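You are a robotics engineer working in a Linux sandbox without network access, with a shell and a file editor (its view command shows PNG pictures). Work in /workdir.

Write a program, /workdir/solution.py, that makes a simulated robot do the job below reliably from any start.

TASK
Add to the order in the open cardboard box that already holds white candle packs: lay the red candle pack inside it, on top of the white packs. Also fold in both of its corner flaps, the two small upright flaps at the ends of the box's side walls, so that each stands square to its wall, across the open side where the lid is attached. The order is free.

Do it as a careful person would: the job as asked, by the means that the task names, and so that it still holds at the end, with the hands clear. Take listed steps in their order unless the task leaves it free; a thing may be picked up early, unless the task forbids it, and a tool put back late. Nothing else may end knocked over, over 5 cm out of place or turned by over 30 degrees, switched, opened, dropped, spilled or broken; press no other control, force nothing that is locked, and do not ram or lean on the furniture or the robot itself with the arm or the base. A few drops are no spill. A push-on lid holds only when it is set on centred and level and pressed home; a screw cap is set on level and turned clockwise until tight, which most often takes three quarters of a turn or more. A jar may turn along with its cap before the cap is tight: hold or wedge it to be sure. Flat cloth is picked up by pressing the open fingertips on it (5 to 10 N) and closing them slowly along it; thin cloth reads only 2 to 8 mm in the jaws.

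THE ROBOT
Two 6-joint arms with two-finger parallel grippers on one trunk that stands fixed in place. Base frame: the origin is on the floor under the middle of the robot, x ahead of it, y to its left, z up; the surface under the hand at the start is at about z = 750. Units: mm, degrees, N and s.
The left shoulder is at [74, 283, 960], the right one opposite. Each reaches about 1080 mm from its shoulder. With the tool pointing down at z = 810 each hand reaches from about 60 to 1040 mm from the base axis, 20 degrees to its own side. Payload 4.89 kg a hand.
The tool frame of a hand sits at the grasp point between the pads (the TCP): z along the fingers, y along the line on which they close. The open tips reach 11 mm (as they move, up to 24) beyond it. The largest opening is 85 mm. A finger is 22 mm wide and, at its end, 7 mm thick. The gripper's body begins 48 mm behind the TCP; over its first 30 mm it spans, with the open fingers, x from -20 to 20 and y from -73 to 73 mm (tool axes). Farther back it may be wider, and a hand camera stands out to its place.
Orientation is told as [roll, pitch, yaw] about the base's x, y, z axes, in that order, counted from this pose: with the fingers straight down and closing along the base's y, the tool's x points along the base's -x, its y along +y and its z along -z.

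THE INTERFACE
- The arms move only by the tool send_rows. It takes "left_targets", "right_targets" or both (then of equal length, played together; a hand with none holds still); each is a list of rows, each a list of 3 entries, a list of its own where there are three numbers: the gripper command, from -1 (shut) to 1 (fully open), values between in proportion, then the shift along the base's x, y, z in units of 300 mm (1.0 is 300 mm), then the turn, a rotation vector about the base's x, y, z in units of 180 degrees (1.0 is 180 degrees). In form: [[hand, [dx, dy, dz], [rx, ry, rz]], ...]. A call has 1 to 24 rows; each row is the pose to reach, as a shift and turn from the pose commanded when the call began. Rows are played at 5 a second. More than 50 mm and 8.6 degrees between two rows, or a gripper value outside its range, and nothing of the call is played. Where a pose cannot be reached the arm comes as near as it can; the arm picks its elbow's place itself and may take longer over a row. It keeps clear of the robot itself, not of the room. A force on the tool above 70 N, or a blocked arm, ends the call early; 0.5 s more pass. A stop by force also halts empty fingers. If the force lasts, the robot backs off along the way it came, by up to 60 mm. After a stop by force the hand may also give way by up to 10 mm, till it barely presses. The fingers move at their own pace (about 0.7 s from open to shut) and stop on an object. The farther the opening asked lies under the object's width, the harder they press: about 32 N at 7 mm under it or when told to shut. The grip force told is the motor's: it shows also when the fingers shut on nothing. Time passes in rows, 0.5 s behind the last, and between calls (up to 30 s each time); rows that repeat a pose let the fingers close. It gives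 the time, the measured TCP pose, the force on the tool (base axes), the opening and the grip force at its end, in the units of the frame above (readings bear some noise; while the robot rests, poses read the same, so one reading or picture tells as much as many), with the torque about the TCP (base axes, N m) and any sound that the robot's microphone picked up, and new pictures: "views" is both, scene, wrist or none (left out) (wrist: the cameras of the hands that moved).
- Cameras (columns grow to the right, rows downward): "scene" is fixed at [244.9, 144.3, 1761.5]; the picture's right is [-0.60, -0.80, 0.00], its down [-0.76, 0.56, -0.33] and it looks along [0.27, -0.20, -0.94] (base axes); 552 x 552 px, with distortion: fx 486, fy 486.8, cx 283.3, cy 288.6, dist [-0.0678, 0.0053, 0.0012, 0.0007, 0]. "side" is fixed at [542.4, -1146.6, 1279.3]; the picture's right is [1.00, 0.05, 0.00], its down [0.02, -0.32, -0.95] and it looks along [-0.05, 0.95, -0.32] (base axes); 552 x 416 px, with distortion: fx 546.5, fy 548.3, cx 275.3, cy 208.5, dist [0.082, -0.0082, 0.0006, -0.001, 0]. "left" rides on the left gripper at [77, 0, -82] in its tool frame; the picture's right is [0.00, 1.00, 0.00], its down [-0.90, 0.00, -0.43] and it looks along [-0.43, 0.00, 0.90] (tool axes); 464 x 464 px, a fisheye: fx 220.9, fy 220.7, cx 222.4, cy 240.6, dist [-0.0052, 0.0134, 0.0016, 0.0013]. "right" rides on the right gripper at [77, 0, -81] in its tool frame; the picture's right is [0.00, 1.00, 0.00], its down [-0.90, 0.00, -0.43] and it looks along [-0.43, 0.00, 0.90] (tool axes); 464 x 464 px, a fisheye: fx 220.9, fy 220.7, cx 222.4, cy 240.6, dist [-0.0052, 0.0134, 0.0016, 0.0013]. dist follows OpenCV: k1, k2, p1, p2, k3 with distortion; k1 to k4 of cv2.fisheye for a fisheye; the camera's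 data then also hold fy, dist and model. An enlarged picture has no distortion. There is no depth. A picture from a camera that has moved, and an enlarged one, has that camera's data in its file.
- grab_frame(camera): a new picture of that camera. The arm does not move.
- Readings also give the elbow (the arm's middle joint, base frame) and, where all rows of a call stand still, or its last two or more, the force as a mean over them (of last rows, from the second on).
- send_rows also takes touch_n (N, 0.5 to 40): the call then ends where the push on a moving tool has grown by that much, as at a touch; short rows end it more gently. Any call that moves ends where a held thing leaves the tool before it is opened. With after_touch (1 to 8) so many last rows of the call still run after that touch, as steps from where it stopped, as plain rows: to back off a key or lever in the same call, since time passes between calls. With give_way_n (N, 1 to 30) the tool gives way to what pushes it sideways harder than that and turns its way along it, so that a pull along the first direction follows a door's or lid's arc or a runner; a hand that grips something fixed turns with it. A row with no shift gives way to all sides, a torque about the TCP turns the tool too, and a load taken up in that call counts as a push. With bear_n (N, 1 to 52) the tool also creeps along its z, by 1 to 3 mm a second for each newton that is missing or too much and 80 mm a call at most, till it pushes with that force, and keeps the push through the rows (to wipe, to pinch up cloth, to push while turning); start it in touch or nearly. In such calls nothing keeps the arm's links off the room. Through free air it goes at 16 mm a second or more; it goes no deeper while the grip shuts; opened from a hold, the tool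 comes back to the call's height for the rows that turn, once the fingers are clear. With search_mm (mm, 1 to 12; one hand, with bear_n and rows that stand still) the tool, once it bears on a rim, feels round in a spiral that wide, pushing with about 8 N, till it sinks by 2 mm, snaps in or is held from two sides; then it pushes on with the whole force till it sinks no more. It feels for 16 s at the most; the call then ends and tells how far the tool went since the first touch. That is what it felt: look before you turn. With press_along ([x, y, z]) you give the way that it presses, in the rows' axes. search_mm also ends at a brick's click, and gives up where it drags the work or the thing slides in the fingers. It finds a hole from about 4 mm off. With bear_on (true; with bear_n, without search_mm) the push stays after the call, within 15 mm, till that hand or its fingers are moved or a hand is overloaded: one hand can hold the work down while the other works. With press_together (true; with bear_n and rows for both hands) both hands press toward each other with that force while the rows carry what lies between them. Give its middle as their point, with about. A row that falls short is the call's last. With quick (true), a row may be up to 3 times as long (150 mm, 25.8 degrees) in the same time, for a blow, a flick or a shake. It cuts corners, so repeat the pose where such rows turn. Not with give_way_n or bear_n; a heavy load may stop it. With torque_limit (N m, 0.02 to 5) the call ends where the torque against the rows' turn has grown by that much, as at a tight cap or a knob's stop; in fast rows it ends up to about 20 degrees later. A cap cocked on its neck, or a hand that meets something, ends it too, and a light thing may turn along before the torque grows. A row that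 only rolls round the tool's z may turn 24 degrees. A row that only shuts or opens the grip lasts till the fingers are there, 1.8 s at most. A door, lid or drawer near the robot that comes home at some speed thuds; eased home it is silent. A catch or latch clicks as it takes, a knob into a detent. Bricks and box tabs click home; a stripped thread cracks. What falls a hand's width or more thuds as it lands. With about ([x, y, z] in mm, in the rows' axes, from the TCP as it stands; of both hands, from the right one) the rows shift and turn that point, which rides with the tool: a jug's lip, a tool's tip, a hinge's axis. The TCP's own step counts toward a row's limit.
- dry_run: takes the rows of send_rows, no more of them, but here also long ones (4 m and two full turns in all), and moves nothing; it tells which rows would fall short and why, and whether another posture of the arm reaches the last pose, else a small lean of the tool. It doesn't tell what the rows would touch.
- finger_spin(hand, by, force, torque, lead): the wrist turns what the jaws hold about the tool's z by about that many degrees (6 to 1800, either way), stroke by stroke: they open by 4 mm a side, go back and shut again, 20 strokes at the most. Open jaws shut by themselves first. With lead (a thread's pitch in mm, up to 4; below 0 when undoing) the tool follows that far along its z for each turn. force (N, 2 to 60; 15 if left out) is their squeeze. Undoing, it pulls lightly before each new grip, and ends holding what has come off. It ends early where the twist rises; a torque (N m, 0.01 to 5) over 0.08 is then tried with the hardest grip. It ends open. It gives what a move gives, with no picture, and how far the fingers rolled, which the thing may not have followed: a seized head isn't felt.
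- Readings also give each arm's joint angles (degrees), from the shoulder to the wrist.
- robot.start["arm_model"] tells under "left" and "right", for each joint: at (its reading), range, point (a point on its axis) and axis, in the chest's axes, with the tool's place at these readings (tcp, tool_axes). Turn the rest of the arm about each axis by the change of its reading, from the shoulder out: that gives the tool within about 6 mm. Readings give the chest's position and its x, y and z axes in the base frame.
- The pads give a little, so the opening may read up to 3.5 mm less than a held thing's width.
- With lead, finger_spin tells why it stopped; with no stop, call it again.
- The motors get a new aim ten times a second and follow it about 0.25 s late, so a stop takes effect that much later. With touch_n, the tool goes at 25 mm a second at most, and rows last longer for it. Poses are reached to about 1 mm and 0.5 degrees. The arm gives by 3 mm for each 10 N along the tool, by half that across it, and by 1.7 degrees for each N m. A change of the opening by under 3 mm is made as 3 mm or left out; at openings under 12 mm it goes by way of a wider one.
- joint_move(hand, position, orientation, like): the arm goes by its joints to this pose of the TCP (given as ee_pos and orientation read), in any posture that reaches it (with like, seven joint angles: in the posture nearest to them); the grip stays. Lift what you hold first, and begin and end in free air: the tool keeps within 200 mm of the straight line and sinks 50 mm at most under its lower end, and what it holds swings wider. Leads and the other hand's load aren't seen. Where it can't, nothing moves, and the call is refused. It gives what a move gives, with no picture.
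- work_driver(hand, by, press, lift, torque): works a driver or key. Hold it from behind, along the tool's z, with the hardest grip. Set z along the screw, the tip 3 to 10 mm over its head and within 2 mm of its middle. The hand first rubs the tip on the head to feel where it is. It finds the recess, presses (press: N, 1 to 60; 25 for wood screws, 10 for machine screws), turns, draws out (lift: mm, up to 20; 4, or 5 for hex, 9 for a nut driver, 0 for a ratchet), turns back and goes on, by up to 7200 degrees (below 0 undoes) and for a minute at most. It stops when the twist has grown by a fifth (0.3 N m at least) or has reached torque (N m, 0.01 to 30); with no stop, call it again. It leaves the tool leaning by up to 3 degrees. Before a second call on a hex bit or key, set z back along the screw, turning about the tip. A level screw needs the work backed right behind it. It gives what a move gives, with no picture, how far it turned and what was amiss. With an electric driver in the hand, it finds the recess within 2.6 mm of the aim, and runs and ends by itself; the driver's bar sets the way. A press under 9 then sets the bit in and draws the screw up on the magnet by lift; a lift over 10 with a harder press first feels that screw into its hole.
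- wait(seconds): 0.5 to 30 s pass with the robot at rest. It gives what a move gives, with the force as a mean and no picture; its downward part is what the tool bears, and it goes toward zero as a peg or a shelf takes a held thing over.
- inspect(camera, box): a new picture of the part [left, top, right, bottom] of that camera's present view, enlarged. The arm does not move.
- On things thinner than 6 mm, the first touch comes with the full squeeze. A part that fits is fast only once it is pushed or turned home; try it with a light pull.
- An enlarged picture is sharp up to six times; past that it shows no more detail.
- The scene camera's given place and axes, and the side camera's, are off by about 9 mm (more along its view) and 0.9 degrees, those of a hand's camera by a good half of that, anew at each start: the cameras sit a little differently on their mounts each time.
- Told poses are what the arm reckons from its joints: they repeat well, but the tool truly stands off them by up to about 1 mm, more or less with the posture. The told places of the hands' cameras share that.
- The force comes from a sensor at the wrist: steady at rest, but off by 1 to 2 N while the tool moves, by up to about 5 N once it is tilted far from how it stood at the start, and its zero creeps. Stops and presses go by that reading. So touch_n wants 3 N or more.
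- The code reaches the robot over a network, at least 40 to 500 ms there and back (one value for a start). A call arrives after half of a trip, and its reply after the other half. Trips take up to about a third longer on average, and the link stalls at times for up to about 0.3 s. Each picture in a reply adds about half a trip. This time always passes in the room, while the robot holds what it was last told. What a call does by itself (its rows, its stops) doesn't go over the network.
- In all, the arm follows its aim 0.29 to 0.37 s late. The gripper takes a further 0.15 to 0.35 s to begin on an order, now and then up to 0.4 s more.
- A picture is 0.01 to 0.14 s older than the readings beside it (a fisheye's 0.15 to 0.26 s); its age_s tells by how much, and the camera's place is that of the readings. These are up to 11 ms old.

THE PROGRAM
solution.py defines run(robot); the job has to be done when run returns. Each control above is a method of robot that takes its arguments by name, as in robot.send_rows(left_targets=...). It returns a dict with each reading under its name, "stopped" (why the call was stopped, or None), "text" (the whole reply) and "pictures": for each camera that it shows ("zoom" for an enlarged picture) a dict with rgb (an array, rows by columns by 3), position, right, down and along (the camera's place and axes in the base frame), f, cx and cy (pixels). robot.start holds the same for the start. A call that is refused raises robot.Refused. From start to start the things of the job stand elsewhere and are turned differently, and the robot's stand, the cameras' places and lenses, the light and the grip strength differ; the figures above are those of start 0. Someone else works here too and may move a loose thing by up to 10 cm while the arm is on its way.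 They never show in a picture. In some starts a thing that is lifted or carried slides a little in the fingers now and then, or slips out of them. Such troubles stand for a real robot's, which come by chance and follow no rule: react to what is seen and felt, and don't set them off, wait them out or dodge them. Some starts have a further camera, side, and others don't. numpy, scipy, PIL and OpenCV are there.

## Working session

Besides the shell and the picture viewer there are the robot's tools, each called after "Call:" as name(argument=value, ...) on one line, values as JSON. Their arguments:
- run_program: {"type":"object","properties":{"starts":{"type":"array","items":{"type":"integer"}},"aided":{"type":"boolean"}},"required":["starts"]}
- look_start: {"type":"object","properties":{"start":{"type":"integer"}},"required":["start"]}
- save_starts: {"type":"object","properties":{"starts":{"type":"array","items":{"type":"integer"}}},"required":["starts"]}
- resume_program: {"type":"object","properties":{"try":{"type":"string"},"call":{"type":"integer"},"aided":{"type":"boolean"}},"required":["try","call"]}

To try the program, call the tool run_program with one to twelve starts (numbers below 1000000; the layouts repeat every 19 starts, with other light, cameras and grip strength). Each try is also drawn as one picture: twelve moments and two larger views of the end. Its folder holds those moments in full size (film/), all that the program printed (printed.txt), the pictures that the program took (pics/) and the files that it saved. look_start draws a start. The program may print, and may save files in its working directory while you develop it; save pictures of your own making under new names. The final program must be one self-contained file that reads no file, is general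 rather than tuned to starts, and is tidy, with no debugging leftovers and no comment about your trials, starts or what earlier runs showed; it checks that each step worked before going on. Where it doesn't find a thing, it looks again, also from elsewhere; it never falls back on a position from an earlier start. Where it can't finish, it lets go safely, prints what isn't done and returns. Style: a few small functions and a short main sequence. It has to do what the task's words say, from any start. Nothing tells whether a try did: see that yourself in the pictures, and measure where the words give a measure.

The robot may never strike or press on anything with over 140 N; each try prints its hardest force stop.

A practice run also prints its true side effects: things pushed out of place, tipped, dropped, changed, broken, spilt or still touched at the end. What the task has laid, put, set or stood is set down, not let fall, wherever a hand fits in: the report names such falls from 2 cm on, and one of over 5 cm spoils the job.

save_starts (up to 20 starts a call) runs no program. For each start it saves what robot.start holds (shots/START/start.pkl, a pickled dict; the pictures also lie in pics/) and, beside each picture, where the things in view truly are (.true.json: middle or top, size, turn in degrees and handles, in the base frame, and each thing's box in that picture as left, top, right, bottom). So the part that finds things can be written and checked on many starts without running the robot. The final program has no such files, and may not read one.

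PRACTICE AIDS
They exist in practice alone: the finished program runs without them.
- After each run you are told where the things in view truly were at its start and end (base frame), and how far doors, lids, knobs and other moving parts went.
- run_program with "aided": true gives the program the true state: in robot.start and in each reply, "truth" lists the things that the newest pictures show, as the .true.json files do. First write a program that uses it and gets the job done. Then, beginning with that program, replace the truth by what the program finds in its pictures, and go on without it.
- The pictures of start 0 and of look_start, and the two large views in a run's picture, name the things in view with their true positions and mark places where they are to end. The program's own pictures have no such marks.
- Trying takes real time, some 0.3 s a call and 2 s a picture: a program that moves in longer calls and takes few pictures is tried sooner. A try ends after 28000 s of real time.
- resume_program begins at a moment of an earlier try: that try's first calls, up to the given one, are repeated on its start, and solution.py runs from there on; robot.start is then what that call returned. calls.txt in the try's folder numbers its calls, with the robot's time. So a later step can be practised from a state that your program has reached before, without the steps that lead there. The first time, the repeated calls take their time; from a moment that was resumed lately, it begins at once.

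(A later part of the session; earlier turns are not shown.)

Call:
run_program(starts=[399,400,401,402,403,404,405,406,407,408], aided=true)

```text
start 399: the program ran to its end; ended at 136 s after 97 calls; force stops 0; side effects: none; picture: runs/015_start399/film.png
truly, at the start (base frame, mm): candle pack middle [444.0, -214.0, 758.0], turned 179.0 degrees; inside of the open box top [769.0, 67.0, 752.0], turned 0.0 degrees; open box right corner flap middle [848.0, 172.0, 786.0], turned to 42.0 degrees (shut 90.0, open 0.0); open box left corner flap middle [684.0, 176.0, 786.0], turned to 30.0 degrees (shut 90.0, open 0.0); open box left side flap middle [637.0, 296.0, 755.0], turned to 7.0 degrees (shut 90.0, open 0.0); candle pack middle [500.0, 0.0, 758.0], turned -90.0 degrees; candle pack middle [713.0, 29.0, 760.0], turned 2.0 degrees; top blank left front corner flap middle [734.0, -255.0, 757.0], turned to 0.0 degrees (shut 90.0, open 0.0); third blank left front corner flap middle [730.0, -256.0, 755.0], turned to 0.0 degrees (shut 90.0, open 0.0); second blank left front corner flap middle [730.0, -253.0, 753.0], turned to 0.0 degrees (shut 90.0, open 0.0); bottom blank left front corner flap middle [726.0, -256.0, 751.0], turned to 0.0 degrees (shut 90.0, open 0.0); open cardboard box middle [769.0, 64.0, 785.0], turned 0.0 degrees; open box lid middle [769.0, 299.0, 751.0], turned to -0.0 degrees (shut 90.0, open 0.0); open box tuck flap middle [769.0, 411.0, 759.0], turned to 14.0 degrees (shut 90.0, open 0.0); candle pack middle [716.0, 110.0, 760.0], turned 0.0 degrees; top blank locking flap middle [657.0, -393.0, 757.0], turned to -0.0 degrees (shut 90.0, open 0.0)
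truly, at the end (base frame, mm): candle pack middle [770.0, 66.0, 777.0], turned 91.0 degrees; inside of the open box top [769.0, 67.0, 752.0], turned 0.0 degrees; open box right corner flap middle [837.0, 146.0, 786.0], turned to 89.3 degrees (shut 90.0, open 0.0); open box left corner flap middle [701.0, 146.0, 786.0], turned to 89.7 degrees (shut 90.0, open 0.0); open box left side flap middle [637.0, 296.0, 755.0], turned to 6.9 degrees (shut 90.0, open 0.0); open box lid middle [769.0, 299.0, 751.0], turned to -0.0 degrees (shut 90.0, open 0.0); candle pack middle [500.0, 0.0, 758.0], turned -90.0 degrees; open box tuck flap middle [769.0, 411.0, 759.0], turned to 14.2 degrees (shut 90.0, open 0.0); candle pack middle [716.0, 107.0, 760.0], turned 1.0 degrees; open box back wall middle [769.0, 184.0, 751.0], turned to 0.0 degrees (shut 90.0, open 0.0)
truly, parts that move: open box right corner flap turns from 90 (shut) to 0 (open) degrees: 42 at the start, 42 to 89.3 on the way, 89.3 at the end; open box left corner flap turns from 90 (shut) to 0 (open) degrees: 30 at the start, 30 to 89.7 on the way, 89.7 at the end; open box left side flap turns from 90 (shut) to 0 (open) degrees: 7 at the start, 6.9 to 7 on the way, 6.9 at the end; top blank left front corner flap turns from 90 (shut) to 0 (open) degrees: 0 at the start, 0 to 0 on the way, 0 at the end; third blank left front corner flap turns from 90 (shut) to 0 (open) degrees: 0 at the start, 0 to 0 on the way, 0 at the end; second blank left front corner flap turns from 90 (shut) to 0 (open) degrees: 0 at the start, 0 to 0 on the way, 0 at the end; bottom blank left front corner flap turns from 90 (shut) to 0 (open) degrees: 0 at the start, 0 to 0 on the way, 0 at the end; open box lid turns from 90 (shut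) to 0 (open) degrees: -0 at the start, -0 to -0 on the way, -0 at the end
TEST boxmove
The red pack lies on the white packs and both corner flaps stand square.

start 400: the program ran to its end; ended at 118 s after 79 calls; force stops 0; side effects: none; picture: runs/015_start400/film.png
truly, at the start (base frame, mm): candle pack middle [520.0, -203.0, 758.0], turned 137.0 degrees; inside of the open box top [800.0, 221.0, 752.0], turned 4.0 degrees; open box right corner flap middle [872.0, 330.0, 786.0], turned to 42.0 degrees (shut 90.0, open 0.0); open box left corner flap middle [708.0, 324.0, 786.0], turned to 30.0 degrees (shut 90.0, open 0.0); open box left side flap middle [654.0, 442.0, 755.0], turned to 7.0 degrees (shut 90.0, open 0.0); candle pack middle [500.0, 50.0, 758.0], turned -90.0 degrees; open box lid middle [785.0, 453.0, 751.0], turned to -0.0 degrees (shut 90.0, open 0.0); candle pack middle [744.0, 261.0, 760.0], turned 4.0 degrees; open box tuck flap middle [778.0, 564.0, 759.0], turned to 14.0 degrees (shut 90.0, open 0.0); open box back wall middle [793.0, 338.0, 751.0], turned to 0.0 degrees (shut 90.0, open 0.0); top blank left front corner flap middle [734.0, -205.0, 757.0], turned to 0.0 degrees (shut 90.0, open 0.0); third blank left front corner flap middle [730.0, -206.0, 755.0], turned to 0.0 degrees (shut 90.0, open 0.0); second blank left front corner flap middle [730.0, -203.0, 753.0], turned to 0.0 degrees (shut 90.0, open 0.0); bottom blank left front corner flap middle [726.0, -206.0, 751.0], turned to 0.0 degrees (shut 90.0, open 0.0); candle pack middle [746.0, 179.0, 760.0], turned 6.0 degrees; candle pack middle [848.0, 264.0, 760.0], turned 4.0 degrees
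truly, at the end (base frame, mm): candle pack middle [801.0, 221.0, 777.0], turned 95.0 degrees; inside of the open box top [800.0, 221.0, 752.0], turned 4.0 degrees; open box right corner flap middle [863.0, 304.0, 786.0], turned to 89.9 degrees (shut 90.0, open 0.0); open box left corner flap middle [727.0, 295.0, 786.0], turned to 90.3 degrees (shut 90.0, open 0.0); open box left side flap middle [654.0, 442.0, 755.0], turned to 6.9 degrees (shut 90.0, open 0.0); open box lid middle [785.0, 453.0, 751.0], turned to -0.0 degrees (shut 90.0, open 0.0); candle pack middle [744.0, 257.0, 760.0], turned 5.0 degrees; open box tuck flap middle [778.0, 564.0, 759.0], turned to 14.2 degrees (shut 90.0, open 0.0); open box back wall middle [793.0, 338.0, 751.0], turned to 0.0 degrees (shut 90.0, open 0.0); candle pack middle [746.0, 179.0, 760.0], turned 6.0 degrees; candle pack middle [848.0, 264.0, 760.0], turned 4.0 degrees; open cardboard box middle [800.0, 218.0, 785.0], turned 4.0 degrees
truly, parts that move: open box right corner flap turns from 90 (shut) to 0 (open) degrees: 42 at the start, 42 to 89.9 on the way, 89.9 at the end; open box left corner flap turns from 90 (shut) to 0 (open) degrees: 30 at the start, 30 to 90.3 on the way, 90.3 at the end; open box left side flap turns from 90 (shut) to 0 (open) degrees: 7 at the start, 6.9 to 7 on the way, 6.9 at the end; open box lid turns from 90 (shut) to 0 (open) degrees: -0 at the start, -0 to -0 on the way, -0 at the end; open box tuck flap turns from 90 (shut) to 0 (open) degrees: 14 at the start, 14 to 14.2 on the way, 14.2 at the end; open box back wall turns from 90 (shut) to 0 (open) degrees: 0 at the start, 0 to 0 on the way, 0 at the end; top blank left front corner flap turns from 90 (shut) to 0 (open)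 degrees: 0 at the start, 0 to 0 on the way, 0 at the end; third blank left front corner flap turns from 90 (shut) to 0 (open) degrees: 0 at the start, 0 to 0 on the way, 0 at the end
TEST boxmove2
The red pack lies on the white packs and both corner flaps stand square.

start 401: the program ran to its end; ended at 123 s after 73 calls; force stops 0; side effects: none; picture: runs/015_start401/film.png
truly, at the start (base frame, mm): candle pack middle [657.0, -147.0, 758.0], turned 107.0 degrees; inside of the open box top [799.0, 37.0, 752.0], turned 2.0 degrees; open box right corner flap middle [874.0, 144.0, 786.0], turned to 42.0 degrees (shut 90.0, open 0.0); open box left corner flap middle [710.0, 143.0, 786.0], turned to 30.0 degrees (shut 90.0, open 0.0); candle pack middle [550.0, 0.0, 758.0], turned -90.0 degrees; bottom blank left front corner flap middle [776.0, -256.0, 751.0], turned to 0.0 degrees (shut 90.0, open 0.0); third blank left front corner flap middle [780.0, -256.0, 755.0], turned to 0.0 degrees (shut 90.0, open 0.0); top blank left front corner flap middle [784.0, -255.0, 757.0], turned to 0.0 degrees (shut 90.0, open 0.0); second blank left front corner flap middle [780.0, -253.0, 753.0], turned to 0.0 degrees (shut 90.0, open 0.0); open box left side flap middle [659.0, 261.0, 755.0], turned to 7.0 degrees (shut 90.0, open 0.0); candle pack middle [744.0, -3.0, 760.0], turned 4.0 degrees; second blank locking flap middle [703.0, -391.0, 753.0], turned to -0.0 degrees (shut 90.0, open 0.0); top blank locking flap middle [707.0, -393.0, 757.0], turned to -0.0 degrees (shut 90.0, open 0.0); third blank locking flap middle [705.0, -395.0, 755.0], turned to -0.0 degrees (shut 90.0, open 0.0); bottom blank locking flap middle [701.0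, -395.0, 751.0], turned to -0.0 degrees (shut 90.0, open 0.0); top blank rim fold middle [743.0, -393.0, 757.0], turned to -0.0 degrees (shut 90.0, open 0.0)
truly, at the end (base frame, mm): candle pack middle [799.0, 36.0, 777.0], turned 92.0 degrees; inside of the open box top [799.0, 37.0, 752.0], turned 2.0 degrees; open box right corner flap middle [864.0, 118.0, 786.0], turned to 89.8 degrees (shut 90.0, open 0.0); open box left corner flap middle [728.0, 114.0, 786.0], turned to 89.4 degrees (shut 90.0, open 0.0); open box left side flap middle [659.0, 261.0, 755.0], turned to 6.9 degrees (shut 90.0, open 0.0); open box tuck flap middle [786.0, 381.0, 759.0], turned to 14.2 degrees (shut 90.0, open 0.0)
truly, parts that move: open box right corner flap turns from 90 (shut) to 0 (open) degrees: 42 at the start, 42 to 89.8 on the way, 89.8 at the end; open box left corner flap turns from 90 (shut) to 0 (open) degrees: 30 at the start, 30 to 89.4 on the way, 89.4 at the end; bottom blank left front corner flap turns from 90 (shut) to 0 (open) degrees: 0 at the start, 0 to 0 on the way, 0 at the end; third blank left front corner flap turns from 90 (shut) to 0 (open) degrees: 0 at the start, 0 to 0 on the way, 0 at the end; top blank left front corner flap turns from 90 (shut) to 0 (open) degrees: 0 at the start, 0 to 0 on the way, 0 at the end; second blank left front corner flap turns from 90 (shut) to 0 (open) degrees: 0 at the start, 0 to 0 on the way, 0 at the end; open box left side flap turns from 90 (shut) to 0 (open) degrees: 7 at the start, 6.9 to 7 on the way, 6.9 at the end; second blank locking flap turns from 90 (shut) to 0 (open) degrees: -0 at the start, -0 to -0 on the way, -0 at the end
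TEST lean
The red pack lies on the white packs and both corner flaps stand square.

start 402: the program ran to its end; ended at 134 s after 87 calls; force stops 0; side effects: none; picture: runs/015_start402/film.png
truly, at the start (base frame, mm): candle pack middle [644.0, -191.0, 758.0], turned -63.0 degrees; inside of the open box top [769.0, 67.0, 752.0], turned 0.0 degrees; open box right corner flap middle [848.0, 172.0, 786.0], turned to 42.0 degrees (shut 90.0, open 0.0); open box left corner flap middle [684.0, 176.0, 786.0], turned to 30.0 degrees (shut 90.0, open 0.0); open box left side flap middle [637.0, 296.0, 755.0], turned to 7.0 degrees (shut 90.0, open 0.0); open box tuck flap middle [769.0, 411.0, 759.0], turned to 14.0 degrees (shut 90.0, open 0.0); open box lid middle [769.0, 299.0, 751.0], turned to -0.0 degrees (shut 90.0, open 0.0); open box back wall middle [769.0, 184.0, 751.0], turned to 0.0 degrees (shut 90.0, open 0.0); candle pack middle [500.0, 0.0, 758.0], turned -90.0 degrees; candle pack middle [716.0, 110.0, 760.0], turned 0.0 degrees; open box right side flap middle [900.0, 296.0, 758.0], turned to 13.0 degrees (shut 90.0, open 0.0); candle pack middle [713.0, 29.0, 760.0], turned 2.0 degrees; candle pack middle [820.0, 107.0, 760.0], turned 0.0 degrees; open cardboard box middle [769.0, 64.0, 785.0], turned 0.0 degrees; top blank left front corner flap middle [734.0, -255.0, 757.0], turned to 0.0 degrees (shut 90.0, open 0.0); third blank left front corner flap middle [730.0, -256.0, 755.0], turned to 0.0 degrees (shut 90.0, open 0.0)
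truly, at the end (base frame, mm): candle pack middle [770.0, 66.0, 777.0], turned -179.0 degrees; inside of the open box top [769.0, 67.0, 752.0], turned 0.0 degrees; open box right corner flap middle [837.0, 146.0, 786.0], turned to 89.9 degrees (shut 90.0, open 0.0); open box left corner flap middle [701.0, 146.0, 786.0], turned to 90.2 degrees (shut 90.0, open 0.0); open box left side flap middle [637.0, 296.0, 755.0], turned to 6.9 degrees (shut 90.0, open 0.0); open box tuck flap middle [769.0, 411.0, 759.0], turned to 14.2 degrees (shut 90.0, open 0.0); open box lid middle [769.0, 299.0, 751.0], turned to -0.0 degrees (shut 90.0, open 0.0); open box back wall middle [769.0, 184.0, 751.0], turned to 0.0 degrees (shut 90.0, open 0.0); candle pack middle [716.0, 107.0, 760.0], turned 1.0 degrees; open box right side flap middle [900.0, 296.0, 758.0], turned to 12.9 degrees (shut 90.0, open 0.0); candle pack middle [820.0, 107.0, 760.0], turned 0.0 degrees; candle pack middle [713.0, 29.0, 760.0], turned 2.0 degrees; open cardboard box middle [769.0, 64.0, 785.0], turned 0.0 degrees
truly, parts that move: open box right corner flap turns from 90 (shut) to 0 (open) degrees: 42 at the start, 42 to 89.9 on the way, 89.9 at the end; open box left corner flap turns from 90 (shut) to 0 (open) degrees: 30 at the start, 30 to 90.2 on the way, 90.2 at the end; open box left side flap turns from 90 (shut) to 0 (open) degrees: 7 at the start, 6.9 to 7 on the way, 6.9 at the end; open box tuck flap turns from 90 (shut) to 0 (open) degrees: 14 at the start, 14 to 14.2 on the way, 14.2 at the end; open box lid turns from 90 (shut) to 0 (open) degrees: -0 at the start, -0 to -0 on the way, -0 at the end; open box back wall turns from 90 (shut) to 0 (open) degrees: 0 at the start,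 0 to 0 on the way, 0 at the end; open box right side flap turns from 90 (shut) to 0 (open) degrees: 13 at the start, 12.9 to 13 on the way, 12.9 at the end; top blank left front corner flap turns from 90 (shut) to 0 (open) degrees: 0 at the start, 0 to 0 on the way, 0 at the end
TEST long
The red pack lies on the white packs and both corner flaps stand square.

start 403: the program ran to its end; ended at 187 s after 116 calls; force stops 0; side effects: none; picture: runs/015_start403/film.png
truly, at the start (base frame, mm): candle pack middle [449.0, -257.0, 758.0], turned -58.0 degrees; inside of the open box top [776.0, 138.0, 752.0], turned 9.0 degrees; open box right corner flap middle [838.0, 253.0, 786.0], turned to 42.0 degrees (shut 90.0, open 0.0); open box left corner flap middle [675.0, 233.0, 786.0], turned to 30.0 degrees (shut 90.0, open 0.0); open box left side flap middle [610.0, 345.0, 755.0], turned to 7.0 degrees (shut 90.0, open 0.0); candle pack middle [500.0, 0.0, 758.0], turned -90.0 degrees; open box tuck flap middle [723.0, 478.0, 759.0], turned to 14.0 degrees (shut 90.0, open 0.0); open box lid middle [740.0, 368.0, 751.0], turned to -0.0 degrees (shut 90.0, open 0.0); candle pack middle [726.0, 92.0, 760.0], turned 11.0 degrees; open box back wall middle [758.0, 254.0, 751.0], turned to 0.0 degrees (shut 90.0, open 0.0); top blank left front corner flap middle [734.0, -255.0, 757.0], turned to 0.0 degrees (shut 90.0, open 0.0); third blank left front corner flap middle [730.0, -256.0, 755.0], turned to 0.0 degrees (shut 90.0, open 0.0); second blank left front corner flap middle [730.0, -253.0, 753.0], turned to 0.0 degrees (shut 90.0, open 0.0); bottom blank left front corner flap middle [726.0, -256.0, 751.0], turned to 0.0 degrees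 (shut 90.0, open 0.0); open cardboard box middle [776.0, 135.0, 785.0], turned 9.0 degrees; candle pack middle [717.0, 173.0, 760.0], turned 9.0 degrees
truly, at the end (base frame, mm): candle pack middle [778.0, 125.0, 777.0], turned -81.0 degrees; inside of the open box top [776.0, 132.0, 752.0], turned 8.0 degrees; open box right corner flap middle [832.0, 220.0, 786.0], turned to 88.4 degrees (shut 90.0, open 0.0); open box left corner flap middle [698.0, 202.0, 786.0], turned to 87.7 degrees (shut 90.0, open 0.0); open box left side flap middle [613.0, 340.0, 755.0], turned to 6.7 degrees (shut 90.0, open 0.0); open box tuck flap middle [727.0, 472.0, 759.0], turned to 14.3 degrees (shut 90.0, open 0.0); open box lid middle [743.0, 362.0, 751.0], turned to -0.0 degrees (shut 90.0, open 0.0); open box back wall middle [760.0, 248.0, 751.0], turned to 0.0 degrees (shut 90.0, open 0.0)
truly, parts that move: open box right corner flap turns from 90 (shut) to 0 (open) degrees: 42 at the start, 42 to 95 on the way, 88.4 at the end; open box left corner flap turns from 90 (shut) to 0 (open) degrees: 30 at the start, 30 to 94.5 on the way, 87.7 at the end; open box left side flap turns from 90 (shut) to 0 (open) degrees: 7 at the start, 6.7 to 7 on the way, 6.7 at the end; open box tuck flap turns from 90 (shut) to 0 (open) degrees: 14 at the start, 14 to 14.3 on the way, 14.3 at the end; open box lid turns from 90 (shut) to 0 (open) degrees: -0 at the start, -0 to -0 on the way, -0 at the end; open box back wall turns from 90 (shut) to 0 (open) degrees: 0 at the start, 0 to 0 on the way, 0 at the end; top blank left front corner flap turns from 90 (shut) to 0 (open) degrees: 0 at the start, 0 to 0 on the way, 0 at the end; third blank left front corner flap turns from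 90 (shut) to 0 (open) degrees: 0 at the start, 0 to 0 on the way, 0 at the end
TEST over
Not done: the left corner flap is not square

start 404: the program ran to its end; ended at 147 s after 105 calls; force stops 0; side effects: none; picture: runs/015_start404/film.png
truly, at the start (base frame, mm): candle pack middle [509.0, -302.0, 758.0], turned -145.0 degrees; inside of the open box top [819.0, 67.0, 752.0], turned 0.0 degrees; open box right corner flap middle [898.0, 172.0, 786.0], turned to 42.0 degrees (shut 90.0, open 0.0); open box left corner flap middle [734.0, 176.0, 786.0], turned to 30.0 degrees (shut 90.0, open 0.0); candle pack middle [550.0, 0.0, 758.0], turned -90.0 degrees; open box left side flap middle [687.0, 296.0, 755.0], turned to 7.0 degrees (shut 90.0, open 0.0); bottom blank left front corner flap middle [776.0, -256.0, 751.0], turned to 0.0 degrees (shut 90.0, open 0.0); third blank left front corner flap middle [780.0, -256.0, 755.0], turned to 0.0 degrees (shut 90.0, open 0.0); top blank left front corner flap middle [784.0, -255.0, 757.0], turned to 0.0 degrees (shut 90.0, open 0.0); second blank left front corner flap middle [780.0, -253.0, 753.0], turned to 0.0 degrees (shut 90.0, open 0.0); candle pack middle [763.0, 29.0, 760.0], turned 2.0 degrees; second blank locking flap middle [703.0, -391.0, 753.0], turned to -0.0 degrees (shut 90.0, open 0.0); top blank locking flap middle [707.0, -393.0, 757.0], turned to -0.0 degrees (shut 90.0, open 0.0); third blank locking flap middle [705.0, -395.0, 755.0], turned to -0.0 degrees (shut 90.0, open 0.0); open box lid middle [819.0, 299.0, 751.0], turned to -0.0 degrees (shut 90.0, open 0.0); bottom blank locking flap middle [701.0, -395.0, 751.0], turned to -0.0 degrees (shut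 90.0, open 0.0)
truly, at the end (base frame, mm): candle pack middle [819.0, 64.0, 777.0], turned -91.0 degrees; inside of the open box top [819.0, 67.0, 752.0], turned 0.0 degrees; open box right corner flap middle [887.0, 147.0, 786.0], turned to 88.0 degrees (shut 90.0, open 0.0); open box left corner flap middle [751.0, 146.0, 786.0], turned to 89.1 degrees (shut 90.0, open 0.0); open box left side flap middle [687.0, 296.0, 755.0], turned to 6.8 degrees (shut 90.0, open 0.0); open box lid middle [819.0, 299.0, 751.0], turned to -0.0 degrees (shut 90.0, open 0.0); candle pack middle [766.0, 108.0, 760.0], turned 1.0 degrees; open box tuck flap middle [819.0, 411.0, 759.0], turned to 14.2 degrees (shut 90.0, open 0.0); open box back wall middle [819.0, 184.0, 751.0], turned to 0.0 degrees (shut 90.0, open 0.0); candle pack middle [550.0, 0.0, 758.0], turned -90.0 degrees; candle pack middle [763.0, 29.0, 760.0], turned 2.0 degrees
truly, parts that move: open box right corner flap turns from 90 (shut) to 0 (open) degrees: 42 at the start, 42 to 94.5 on the way, 88 at the end; open box left corner flap turns from 90 (shut) to 0 (open) degrees: 30 at the start, 30 to 89.1 on the way, 89.1 at the end; open box left side flap turns from 90 (shut) to 0 (open) degrees: 7 at the start, 6.8 to 7 on the way, 6.8 at the end; bottom blank left front corner flap turns from 90 (shut) to 0 (open) degrees: 0 at the start, 0 to 0 on the way, 0 at the end; third blank left front corner flap turns from 90 (shut) to 0 (open) degrees: 0 at the start, 0 to 0 on the way, 0 at the end; top blank left front corner flap turns from 90 (shut) to 0 (open) degrees: 0 at the start, 0 to 0 on the way, 0 at the end; second blank left front corner flap turns from 90 (shut) to 0 (open) degrees: 0 at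 the start, 0 to 0 on the way, 0 at the end; second blank locking flap turns from 90 (shut) to 0 (open) degrees: -0 at the start, -0 to -0 on the way, -0 at the end
TEST under
The red pack lies on the white packs and both corner flaps stand square.

start 405: the program ran to its end; ended at 97 s after 64 calls; force stops 0; side effects: none; picture: runs/015_start405/film.png
truly, at the start (base frame, mm): candle pack middle [409.0, -263.0, 758.0], turned -9.0 degrees; inside of the open box top [769.0, 67.0, 752.0], turned 0.0 degrees; open box right corner flap middle [848.0, 172.0, 786.0], turned to 42.0 degrees (shut 90.0, open 0.0); open box left corner flap middle [684.0, 176.0, 786.0], turned to 30.0 degrees (shut 90.0, open 0.0); top blank left front corner flap middle [734.0, -255.0, 757.0], turned to 0.0 degrees (shut 90.0, open 0.0); candle pack middle [500.0, 0.0, 758.0], turned -90.0 degrees; third blank left front corner flap middle [730.0, -256.0, 755.0], turned to 0.0 degrees (shut 90.0, open 0.0); second blank left front corner flap middle [730.0, -253.0, 753.0], turned to 0.0 degrees (shut 90.0, open 0.0); bottom blank left front corner flap middle [726.0, -256.0, 751.0], turned to 0.0 degrees (shut 90.0, open 0.0); candle pack middle [713.0, 29.0, 760.0], turned 2.0 degrees; open box left side flap middle [637.0, 296.0, 755.0], turned to 7.0 degrees (shut 90.0, open 0.0); open cardboard box middle [769.0, 64.0, 785.0], turned 0.0 degrees; candle pack middle [811.0, 29.0, 760.0], turned 0.0 degrees; top blank locking flap middle [657.0, -393.0, 757.0], turned to -0.0 degrees (shut 90.0, open 0.0); second blank locking flap middle [653.0, -391.0, 753.0], turned to -0.0 degrees (shut 90.0, open 0.0); third blank locking flap middle [655.0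, -395.0, 755.0], turned to -0.0 degrees (shut 90.0, open 0.0)
truly, at the end (base frame, mm): candle pack middle [409.0, -263.0, 758.0], turned -9.0 degrees; inside of the open box top [769.0, 67.0, 752.0], turned 0.0 degrees; open box right corner flap middle [837.0, 146.0, 786.0], turned to 89.8 degrees (shut 90.0, open 0.0); open box left corner flap middle [701.0, 146.0, 786.0], turned to 89.7 degrees (shut 90.0, open 0.0); open box left side flap middle [637.0, 296.0, 755.0], turned to 6.9 degrees (shut 90.0, open 0.0); open box lid middle [769.0, 299.0, 751.0], turned to -0.0 degrees (shut 90.0, open 0.0); open box tuck flap middle [769.0, 411.0, 759.0], turned to 14.1 degrees (shut 90.0, open 0.0); candle pack middle [716.0, 107.0, 760.0], turned 1.0 degrees; open box back wall middle [769.0, 184.0, 751.0], turned to 0.0 degrees (shut 90.0, open 0.0); candle pack middle [500.0, 0.0, 758.0], turned -90.0 degrees; candle pack middle [713.0, 29.0, 760.0], turned 2.0 degrees
truly, parts that move: open box right corner flap turns from 90 (shut) to 0 (open) degrees: 42 at the start, 42 to 89.8 on the way, 89.8 at the end; open box left corner flap turns from 90 (shut) to 0 (open) degrees: 30 at the start, 30 to 89.7 on the way, 89.7 at the end; top blank left front corner flap turns from 90 (shut) to 0 (open) degrees: 0 at the start, 0 to 0 on the way, 0 at the end; third blank left front corner flap turns from 90 (shut) to 0 (open) degrees: 0 at the start, 0 to 0 on the way, 0 at the end; second blank left front corner flap turns from 90 (shut) to 0 (open) degrees: 0 at the start, 0 to 0 on the way, 0 at the end; bottom blank left front corner flap turns from 90 (shut) to 0 (open) degrees: 0 at the start, 0 to 0 on the way, 0 at the end; open box left side flap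 turns from 90 (shut) to 0 (open) degrees: 7 at the start, 6.9 to 7 on the way, 6.9 at the end; top blank locking flap turns from 90 (shut) to 0 (open) degrees: -0 at the start, -0 to -0 on the way, -0 at the end
TEST nopack
Not done: the red candle pack was not found

start 406: the program ran to its end; ended at 121 s after 86 calls; force stops 0; side effects: none; picture: runs/015_start406/film.png
truly, at the start (base frame, mm): candle pack middle [597.0, -169.0, 758.0], turned 133.0 degrees; inside of the open box top [717.0, 120.0, 752.0], turned 0.0 degrees; open box right corner flap middle [796.0, 225.0, 786.0], turned to 42.0 degrees (shut 90.0, open 0.0); open box left corner flap middle [632.0, 229.0, 786.0], turned to 30.0 degrees (shut 90.0, open 0.0); open box left side flap middle [585.0, 349.0, 755.0], turned to 7.0 degrees (shut 90.0, open 0.0); top blank left front corner flap middle [684.0, -255.0, 757.0], turned to 0.0 degrees (shut 90.0, open 0.0); third blank left front corner flap middle [680.0, -256.0, 755.0], turned to 0.0 degrees (shut 90.0, open 0.0); second blank left front corner flap middle [680.0, -253.0, 753.0], turned to 0.0 degrees (shut 90.0, open 0.0); bottom blank left front corner flap middle [676.0, -256.0, 751.0], turned to 0.0 degrees (shut 90.0, open 0.0); top blank left side wall middle [800.0, -255.0, 757.0], turned to -0.0 degrees (shut 90.0, open 0.0); second blank left side wall middle [796.0, -254.0, 753.0], turned to -0.0 degrees (shut 90.0, open 0.0); clear wrapper middle [827.0, -162.0, 751.0], its own corners [[758.0, -109.0, 753.0], [752.0, -208.0, 752.0], [902.0, -216.0, 750.0], [907.0, -116.0, 750.0]], 100% lying open; open cardboard box middle [717.0, 117.0, 785.0], turned 0.0 degrees; candle pack middle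 [874.0, -48.0, 791.0], turned -91.0 degrees; candle pack middle [661.0, 82.0, 760.0], turned 2.0 degrees; candle pack middle [450.0, 0.0, 758.0], turned -90.0 degrees
truly, at the end (base frame, mm): candle pack middle [718.0, 120.0, 777.0], turned 91.0 degrees; inside of the open box top [717.0, 120.0, 752.0], turned 0.0 degrees; open box right corner flap middle [785.0, 199.0, 786.0], turned to 89.8 degrees (shut 90.0, open 0.0); open box left corner flap middle [649.0, 199.0, 786.0], turned to 89.7 degrees (shut 90.0, open 0.0); open box left side flap middle [585.0, 349.0, 755.0], turned to 6.9 degrees (shut 90.0, open 0.0); candle pack middle [664.0, 160.0, 760.0], turned 1.0 degrees; open box lid middle [717.0, 352.0, 751.0], turned to -0.0 degrees (shut 90.0, open 0.0); open box back wall middle [717.0, 237.0, 751.0], turned to 0.0 degrees (shut 90.0, open 0.0); open box tuck flap middle [717.0, 464.0, 759.0], turned to 14.2 degrees (shut 90.0, open 0.0); third blank locking flap middle [605.0, -395.0, 755.0], turned to -0.0 degrees (shut 90.0, open 0.0); top blank locking flap middle [607.0, -393.0, 757.0], turned to -0.0 degrees (shut 90.0, open 0.0); bottom blank locking flap middle [601.0, -395.0, 751.0], turned to -0.0 degrees (shut 90.0, open 0.0); second blank locking flap middle [603.0, -391.0, 753.0], turned to -0.0 degrees (shut 90.0, open 0.0); candle pack middle [661.0, 82.0, 760.0], turned 2.0 degrees; candle pack middle [450.0, 0.0, 758.0], turned -90.0 degrees; second blank right front corner flap middle [680.0, -529.0, 753.0], turned to 0.0 degrees (shut 90.0, open 0.0)
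truly, parts that move: open box right corner flap turns from 90 (shut) to 0 (open) degrees: 42 at the start, 42 to 89.8 on the way, 89.8 at the end; open box left corner flap turns from 90 (shut) to 0 (open) degrees: 30 at the start, 30 to 89.7 on the way, 89.7 at the end; open box left side flap turns from 90 (shut) to 0 (open) degrees: 7 at the start, 6.9 to 7 on the way, 6.9 at the end; top blank left front corner flap turns from 90 (shut) to 0 (open) degrees: 0 at the start, 0 to 0 on the way, 0 at the end; third blank left front corner flap turns from 90 (shut) to 0 (open) degrees: 0 at the start, 0 to 0 on the way, 0 at the end; second blank left front corner flap turns from 90 (shut) to 0 (open) degrees: 0 at the start, 0 to 0 on the way, 0 at the end; bottom blank left front corner flap turns from 90 (shut) to 0 (open) degrees: 0 at the start, 0 to 0 on the way, 0 at the end; top blank left side wall turns from 90 (shut) to 0 (open) degrees: -0 at the start, -0 to -0 on the way, -0 at the end
TEST noscene
The red pack lies on the white packs and both corner flaps stand square.

start 407: the program ran to its end; ended at 120 s after 87 calls; force stops 0; side effects: none; picture: runs/015_start407/film.png
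truly, at the start (base frame, mm): candle pack middle [435.0, -195.0, 758.0], turned 129.0 degrees; inside of the open box top [769.0, 117.0, 752.0], turned 0.0 degrees; open box right corner flap middle [848.0, 222.0, 786.0], turned to 42.0 degrees (shut 90.0, open 0.0); open box left corner flap middle [684.0, 226.0, 786.0], turned to 30.0 degrees (shut 90.0, open 0.0); open box left side flap middle [637.0, 346.0, 755.0], turned to 7.0 degrees (shut 90.0, open 0.0); top blank left front corner flap middle [734.0, -205.0, 757.0], turned to 0.0 degrees (shut 90.0, open 0.0); third blank left front corner flap middle [730.0, -206.0, 755.0], turned to 0.0 degrees (shut 90.0, open 0.0); second blank left front corner flap middle [730.0, -203.0, 753.0], turned to 0.0 degrees (shut 90.0, open 0.0); bottom blank left front corner flap middle [726.0, -206.0, 751.0], turned to 0.0 degrees (shut 90.0, open 0.0); open box tuck flap middle [769.0, 461.0, 759.0], turned to 14.0 degrees (shut 90.0, open 0.0); candle pack middle [500.0, 50.0, 758.0], turned -90.0 degrees; open box lid middle [769.0, 349.0, 751.0], turned to -0.0 degrees (shut 90.0, open 0.0); candle pack middle [713.0, 79.0, 760.0], turned 2.0 degrees; open cardboard box middle [769.0, 114.0, 785.0], turned 0.0 degrees; top blank locking flap middle [657.0, -343.0, 757.0], turned to -0.0 degrees (shut 90.0, open 0.0); second blank locking flap middle [653.0, -341.0, 753.0], turned to -0.0 degrees (shut 90.0, open 0.0)
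truly, at the end (base frame, mm): candle pack middle [769.0, 116.0, 777.0], turned 91.0 degrees; inside of the open box top [769.0, 117.0, 752.0], turned 0.0 degrees; open box right corner flap middle [837.0, 196.0, 786.0], turned to 90.4 degrees (shut 90.0, open 0.0); open box left corner flap middle [701.0, 195.0, 786.0], turned to 90.6 degrees (shut 90.0, open 0.0); open box left side flap middle [637.0, 346.0, 755.0], turned to 6.9 degrees (shut 90.0, open 0.0); open box tuck flap middle [769.0, 461.0, 759.0], turned to 14.2 degrees (shut 90.0, open 0.0); open box lid middle [769.0, 349.0, 751.0], turned to -0.0 degrees (shut 90.0, open 0.0); open box back wall middle [769.0, 234.0, 751.0], turned to 0.0 degrees (shut 90.0, open 0.0); candle pack middle [716.0, 156.0, 760.0], turned 1.0 degrees; open box right side flap middle [900.0, 346.0, 758.0], turned to 12.9 degrees (shut 90.0, open 0.0); candle pack middle [820.0, 157.0, 760.0], turned 0.0 degrees
truly, parts that move: open box right corner flap turns from 90 (shut) to 0 (open) degrees: 42 at the start, 42 to 90.4 on the way, 90.4 at the end; open box left corner flap turns from 90 (shut) to 0 (open) degrees: 30 at the start, 30 to 90.6 on the way, 90.6 at the end; open box left side flap turns from 90 (shut) to 0 (open) degrees: 7 at the start, 6.9 to 7 on the way, 6.9 at the end; top blank left front corner flap turns from 90 (shut) to 0 (open) degrees: 0 at the start, 0 to 0 on the way, 0 at the end; third blank left front corner flap turns from 90 (shut) to 0 (open) degrees: 0 at the start, 0 to 0 on the way, 0 at the end; second blank left front corner flap turns from 90 (shut) to 0 (open) degrees: 0 at the start, 0 to 0 on the way, 0 at the end; bottom blank left front corner flap turns from 90 (shut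) to 0 (open) degrees: 0 at the start, 0 to 0 on the way, 0 at the end; open box tuck flap turns from 90 (shut) to 0 (open) degrees: 14 at the start, 14 to 14.2 on the way, 14.2 at the end
TEST leanplus
The red pack lies on the white packs and both corner flaps stand square.

start 408: the program ran to its end; ended at 117 s after 83 calls; force stops 0; side effects: none; picture: runs/015_start408/film.png
truly, at the start (base frame, mm): candle pack middle [587.0, -224.0, 758.0], turned -107.0 degrees; inside of the open box top [802.0, 146.0, 752.0], turned -1.0 degrees; open box right corner flap middle [884.0, 249.0, 786.0], turned to 42.0 degrees (shut 90.0, open 0.0); open box left corner flap middle [719.0, 257.0, 786.0], turned to 30.0 degrees (shut 90.0, open 0.0); candle pack middle [500.0, 0.0, 758.0], turned -90.0 degrees; candle pack middle [745.0, 109.0, 760.0], turned 1.0 degrees; open cardboard box middle [802.0, 143.0, 785.0], turned -1.0 degrees; top blank left front corner flap middle [734.0, -255.0, 757.0], turned to 0.0 degrees (shut 90.0, open 0.0); second blank left front corner flap middle [730.0, -253.0, 753.0], turned to 0.0 degrees (shut 90.0, open 0.0); third blank left front corner flap middle [730.0, -256.0, 755.0], turned to 0.0 degrees (shut 90.0, open 0.0); bottom blank left front corner flap middle [726.0, -256.0, 751.0], turned to 0.0 degrees (shut 90.0, open 0.0); candle pack middle [750.0, 191.0, 760.0], turned -1.0 degrees; open box left side flap middle [675.0, 378.0, 755.0], turned to 7.0 degrees (shut 90.0, open 0.0); candle pack middle [843.0, 107.0, 760.0], turned -1.0 degrees; candle pack middle [924.0, -48.0, 791.0], turned -91.0 degrees; clear wrapper middle [877.0, -162.0, 751.0], its own corners [[808.0, -108.0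, 753.0], [802.0, -208.0, 752.0], [952.0, -216.0, 750.0], [958.0, -116.0, 750.0]], 100% lying open
truly, at the end (base frame, mm): candle pack middle [802.0, 146.0, 777.0], turned -91.0 degrees; inside of the open box top [802.0, 146.0, 752.0], turned -1.0 degrees; open box right corner flap middle [871.0, 224.0, 786.0], turned to 89.6 degrees (shut 90.0, open 0.0); open box left corner flap middle [736.0, 227.0, 786.0], turned to 89.1 degrees (shut 90.0, open 0.0); open box left side flap middle [675.0, 378.0, 755.0], turned to 6.9 degrees (shut 90.0, open 0.0)
truly, parts that move: open box right corner flap turns from 90 (shut) to 0 (open) degrees: 42 at the start, 42 to 89.6 on the way, 89.6 at the end; open box left corner flap turns from 90 (shut) to 0 (open) degrees: 30 at the start, 30 to 89.1 on the way, 89.1 at the end; top blank left front corner flap turns from 90 (shut) to 0 (open) degrees: 0 at the start, 0 to 0 on the way, 0 at the end; second blank left front corner flap turns from 90 (shut) to 0 (open) degrees: 0 at the start, 0 to 0 on the way, 0 at the end; third blank left front corner flap turns from 90 (shut) to 0 (open) degrees: 0 at the start, 0 to 0 on the way, 0 at the end; bottom blank left front corner flap turns from 90 (shut) to 0 (open) degrees: 0 at the start, 0 to 0 on the way, 0 at the end; open box left side flap turns from 90 (shut) to 0 (open) degrees: 7 at the start, 6.9 to 7 on the way, 6.9 at the end; open box back wall turns from 90 (shut) to 0 (open) degrees: 0 at the start, 0 to 0 on the way, 0 at the end
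TEST feel
The red pack lies on the white packs and both corner flaps stand square.
```

```bash
cd /workdir && for s in 403 404; do echo "== $s"; grep -v "^spot" runs/015_start$s/dbg.txt | tail -n +8 | cut -c1-190; done; for s in 399 400 405 406; do echo "== $s"; cat runs/015_start$s/dbg.txt | cut -c1-150 | head -32; done
```

```text
== 403
still 1.0
stop stopped in row 16 (left hand): the force on the tool changed b [776.4 138.8 786.5 -81.3  -0.1   0.2] [776.1 138.8 774.2 -81.2  -0.3   0.1] 75.2
down [776.4 138.8 786.5 -81.3  -0.1   0.2] 786.0 75.2
locate red candle pack [775.9 139.1 768.5 -81.    0.7   0. ] 0.94
locate open box [775.9 139.3 750.4   8.5   0.    0. ] 1.0
flap -1 88.0 0.0
flap 1 88.0 0.0
push -1 10 97
push 1 10 102
locate open box [776.4 133.1 750.5   8.    0.    0. ] 1.0
flap -1 94.6 1.0
flap 1 95.6 1.0
push -1 106.6 90
push 1 107.6 90
locate open box [776.7 133.  750.3   8.1   0.    0. ] 1.0
flap -1 87.2 1.0
flap 1 88.9 1.0
push -1 75.2 92.8
locate open box [776.7 133.2 750.5   8.1   0.    0. ] 1.0
flap -1 92.5 1.0
flap 1 88.9 1.0
push -1 104.5 90
locate open box [776.5 133.1 750.4   8.    0.    0. ] 1.0
flap -1 87.8 1.0
flap 1 89.1 1.0
== 404
still 1.0
stop stopped in row 15 (left hand): the force on the tool changed b [819.1  66.9 787.1 -90.   -0.1  -0.1] [819.4  66.5 774.  -90.   -0.2  -0.1] 75.2
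down [819.1  66.9 787.1 -90.   -0.1  -0.1] 786.0 75.2
locate red candle pack [818.5  67.5 769.  -89.6   1.3  -0.2] 0.99
locate open box [818.8  67.3 750.4  -0.1   0.    0. ] 1.0
flap -1 88.0 0.0
flap 1 88.0 0.0
push -1 10 70
push 1 10 84
locate open box [819.   67.2 750.5  -0.2   0.    0. ] 1.0
flap -1 71.8 1.0
flap 1 84.1 1.0
push -1 0 90
push 1 72.1 95
locate open box [818.9  67.5 750.4   0.    0.    0. ] 1.0
flap -1 90.0 1.0
flap 1 95.3 1.0
push 1 107.3 90
locate open box [818.8  67.4 750.4  -0.1   0.    0. ] 1.0
flap -1 90.1 1.0
flap 1 88.7 1.0
locate red candle pack [818.8  64.  768.8 -90.7   1.2  -0.1] 0.99
== 399
TEST boxmove
spot open box 0.41 [775.5  58.5 750.    0.    0.    0. ]
spot red candle pack 0.9 [ 439.4 -214.4  750.     0.     0.     0. ]
spot open box 0.65 [753.   58.5 750.   -3.    0.    0. ]
locate open box [760.   67.4 750.2   0.    0.    0. ] 1.0
calib [769.2  67.3 750.   -0.1   0.    0. ] [-7.9  1.3  0.5  0.2 -0.2 -0.2] 0.94
spot red candle pack 0.97 [ 443.8 -214.4  750.     0.     0.     0. ]
locate red candle pack [ 444.3 -214.2  749.    -0.5   -0.4   -1.3] 0.99
spot red candle pack 0.6 [ 420.7 -150.2  747.4   -0.5   -0.4   -1.3]
locate red candle pack [ 420.3 -150.9  749.9   -1.     0.1    0.1] 0.95
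off [-24.4  62.8 -31.4  -0.6  -0.1  -0.1] 0 0
spot red candle pack 0.94 [ 420.3 -150.9  749.9   -1.     0.1    0.1]
locate red candle pack [ 420.  -151.5  749.1   -1.2    0.    -1.6] 0.97
spot red candle pack 0.89 [ 420.  -151.5  749.1   -1.2    0.    -1.6]
locate red candle pack [ 420.2 -151.   749.7   -0.9   -0.    -0.3] 0.97
off [ -0.2   0.5 -31.8   0.5   0.3   0.1] 0 0
grip 75.1 20.7
still 0.0
spot open box 0.71 [765.   53.3 750.   -1.1   0.    0. ]
locate open box [769.3  68.  750.2  -0.3   0.    0. ] 0.69
spot open box 0.41 [775.5  58.5 750.    0.    0.    0. ]
spot red candle pack 0.23 [441.6 333.4 750.   60.    0.    0. ]
spot open box 0.69 [771.  63. 750.   0.   0.   0.]
locate open box [769.3  67.6 749.8  -0.2   0.    0. ] 1.0
stop stopped in row 16 (left hand): the force on the tool changed b [769.4  67.1 785.  -90.1   0.2   0.1] [769.6  67.2 774.4 -90.1   0.3   0. ] 75.1
down [769.4  67.1 785.  -90.1   0.2   0.1] 786.0 75.1
spot red candle pack 0.91 [769.4  62.7 759.5 -90.1   0.    0. ]
locate red candle pack [769.4  67.6 769.  -90.1   1.2  -0.7] 0.99
spot open box 0.67 [764.8  58.7 749.8  -3.2   0.    0. ]
locate open box [769.3  67.6 750.2  -0.    0.    0. ] 1.0
flap -1 88.0 0.0
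flap 1 88.0 0.0
== 400
TEST boxmove2
spot open box 0.78 [802.5 234.  750.    0.    0.    0. ]
spot red candle pack 0.96 [ 520.8 -203.4  750.   -42.     0.     0. ]
spot open box 0.89 [798.  211.5 750.    0.    0.    0. ]
locate open box [801.3 222.8 749.6   3.9   0.    0. ] 1.0
calib [800.6 221.  750.    3.5   0.    0. ] [ 0.4 -3.2 -1.1 -0.4  0.1 -0.1] 0.93
spot red candle pack 0.98 [ 520.8 -203.4  750.   -42.     0.     0. ]
locate red candle pack [ 520.3 -203.6  749.1  -42.5   -1.3   -0.6] 0.98
spot red candle pack 0.99 [ 520.3 -203.6  749.1  -42.5   -1.3   -0.6]
locate red candle pack [ 520.2 -203.   750.   -42.8    0.1   -0.5] 0.99
off [  0.2   0.5 -31.   -0.1   0.1   0. ] 0 0
grip 75.2 23.6
still 0.0
spot open box 0.28 [799.7 224.4 750.    4.5   0.    0. ]
locate open box [800.5 220.4 750.7   3.8   0.    0. ] 0.92
spot open box 0.67 [796.9 206.6 750.7   0.8   0.    0. ]
locate open box [800.5 221.3 750.2   3.7   0.    0. ] 1.0
stop stopped in row 14 (left hand): the force on the tool changed b [801.1 221.4 786.2 -86.2  -0.2  -0.1] [800.8 221.3 774.2 -86.2  -0.2  -0.1] 75.2
down [801.1 221.4 786.2 -86.2  -0.2  -0.1] 786.0 75.2
spot red candle pack 0.91 [800.6 218.7 759.5 -86.2   0.    0. ]
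locate red candle pack [801.1 222.  768.1 -85.9   0.1  -0.6] 1.0
spot open box 0.82 [796.6 212.1 750.2   0.7   0.    0. ]
locate open box [800.6 221.  750.    3.6   0.    0. ] 1.0
flap -1 88.0 0.0
flap 1 88.0 0.0
spot open box 0.83 [797.  207.2 750.    0.6   0.    0. ]
locate open box [800.4 221.4 750.1   3.6   0.    0. ] 1.0
flap -1 90.2 1.0
flap 1 90.6 1.0
spot red candle pack 0.97 [801.3 219.8 768.  -85.9   0.1  -0.6]
locate red candle pack [801.2 220.8 768.3 -84.6   0.8  -0.8] 1.0
== 405
TEST nopack
spot open box 0.71 [802.5  54.  750.    0.    0.    0. ]
spot red candle pack 0.89 [ 441.6 -276.   750.    -6.     0.     0. ]
spot open box 0.78 [766.5  54.  750.    0.    0.    0. ]
locate open box [764.8  63.6 744.3   0.3   0.    0. ] 1.0
calib [769.2  67.3 750.   -0.1   0.    0. ] [-5.1  0.7  6.3 -0.2  0.4 -0.3] 0.94
spot red candle pack 0.2 None
spot red candle pack 0.2 None
spot open box 0.69 [802.5  54.  750.    0.    0.    0. ]
spot red candle pack 0.89 [ 441.6 -276.   750.    -6.     0.     0. ]
spot red candle pack 0.81 [ 408.6 -260.6  750.   -12.     0.     0. ]
spot red candle pack 0.91 [ 408.6 -262.8  750.   -12.     0.     0. ]
spot red candle pack 0.32 [ 408.6 -260.6  750.    -6.     0.     0. ]
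spot red candle pack 0.91 [ 408.6 -260.6  750.    -6.     0.     0. ]
spot open box 0.73 [769.2  62.8 750.   -0.1   0.    0. ]
locate open box [769.1  67.7 750.3  -0.1   0.    0. ] 1.0
flap -1 88.0 0.0
flap 1 88.0 0.0
spot open box 0.76 [769.1  58.7 750.3  -0.1   0.    0. ]
locate open box [769.   68.  750.4  -0.1   0.    0. ] 1.0
flap -1 90.7 1.0
flap 1 90.6 1.0
== 406
TEST noscene
spot open box 0.82 [717.  112.5 750.    0.    0.    0. ]
spot open box 0.69 [717.  112.5 750.    0.    0.    0. ]
locate open box [714.7 116.3 740.5   0.2   0.    0. ] 1.0
calib [717.3 120.8 750.   -0.1   0.    0. ] [-1.4 -1.6  9.4 -0.5 -0.1 -0.3] 0.94
spot red candle pack 0.2 None
spot red candle pack 0.2 None
spot red candle pack 0.2 None
spot red candle pack 0.95 [ 597.8 -168.2  750.   -48.     0.     0. ]
spot red candle pack 0.93 [ 597.8 -168.2  750.   -48.     0.     0. ]
locate red candle pack [ 597.5 -169.5  747.2  -46.7   -1.    -0.2] 1.0
spot red candle pack 0.97 [ 599.  -171.1  747.2  -46.7   -1.    -0.2]
locate red candle pack [ 597.4 -168.9  749.7  -46.9    0.3   -0.5] 0.99
off [  0.3   0.8 -29.6  -0.6   0.1  -0.3] 0 0
grip 75.2 17.9
still 1.0
stop stopped in row 12 (left hand): the force on the tool changed b [717.9 121.  790.2 -89.8   0.1   0. ] [717.5 121.1 773.9 -89.8   0.1   0. ] 75.2
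down [717.9 121.  790.2 -89.8   0.1   0. ] 786.0 75.2
spot red candle pack 0.89 [717.9 118.8 759.5 -89.8   0.    0. ]
locate red candle pack [717.7 121.6 768.2 -89.6   0.7  -0.6] 1.0
spot open box 0.65 [703.8 111.8 750.   -3.1   0.    0. ]
locate open box [717.3 120.9 749.9  -0.2   0.    0. ] 1.0
flap -1 88.0 0.0
flap 1 88.0 0.0
spot open box 0.63 [708.3 111.9 749.9  -3.2   0.    0. ]
locate open box [717.5 120.8 749.9  -0.1   0.    0. ] 1.0
flap -1 90.4 1.0
flap 1 90.4 1.0
spot red candle pack 0.95 [717.7 121.6 768.2 -89.6   0.7  -0.6]
locate red candle pack [718.  120.6 768.6 -88.7   0.8  -0.5] 1.0
```

```bash
cd /workdir && grep -n "def push_flap" -A32 dev/v1.py | head -90; ls runs/015_start403/pics | tr '\n' ' '
```

```text
423:def push_flap(hand, box, side, start, end):
424-    """Sweeps the shut fingertips round a flap's hinge, so that they take the flap to the end angle."""
425-    def beside(angle, gap):
426-        hinge = composed(box, (side * HINGE_X, HINGE_Y, BOX_HIGH, side * angle, 0, 0))
427-        return composed(hinge, (side * np.sign(end - start) * gap, 53, 0, -90 - side * angle, 0, 0))
428-
429-    if hand.travel(beside(start, 12)):
430-        hand.follow([beside(angle, 12) for angle in np.linspace(start, end, int(abs(end - start) / 4.5) + 2)[1:]])
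431-        hand.move(beside(end, 18))
432-    hand.rise()
433-
434-
435-def fold_flaps(hand, box):
436-    aims, angles = dict.fromkeys(FLAPS, 90.0), dict.fromkeys(FLAPS)
437-    for _ in range(4):
438-        hand.grip(SHUT)
439-        for name, angle in angles.items():
440-            if angle is None:
441-                push_flap(hand, box, FLAPS[name], 10, aims[name])
442-            elif angle > 90:
443-                push_flap(hand, box, FLAPS[name], 103, 90)
444-            else:
445-                aims[name] = min(aims[name] + 90 - angle, 95)
446-                push_flap(hand, box, FLAPS[name], angle - 10, aims[name])
447-        hand.grip(OPEN)
448-        box = find(hand, BOX, box)
449-        hand.travel(composed(box, FLAP_VIEW))
450-        pic = hand.look()
451-        angles = {name: flap_angle(pic, box, side) for name, side in FLAPS.items()}
452-        angles = {name: angle for name, angle in angles.items() if angle is None or abs(angle - 90) > 2}
453-        if not angles:
454-            return box
455-    raise Trouble(f"the {' and the '.join(angles)} corner flap does not stand square to its wall")
000_left.json 000_left.png 000_right.json 000_right.png 000_scene.json 000_scene.png 000_side.json 000_side.png 003_scene.json 003_scene.png 007_left.json 007_left.png 010_left.json 010_left.png 014_left.json 014_left.png 018_left.json 018_left.png 021_left.json 021_left.png 025_left.json 025_left.png 037_left.json 037_left.png 045_left.json 045_left.png 055_left.json 055_left.png 059_left.json 059_left.png 062_left.json 062_left.png 085_left.json 085_left.png 088_left.json 088_left.png 107_left.json 107_left.png 110_left.json 110_left.png 122_left.json 122_left.png 126_left.json 126_left.png 137_left.json 137_left.png 141_left.json 141_left.png 
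```

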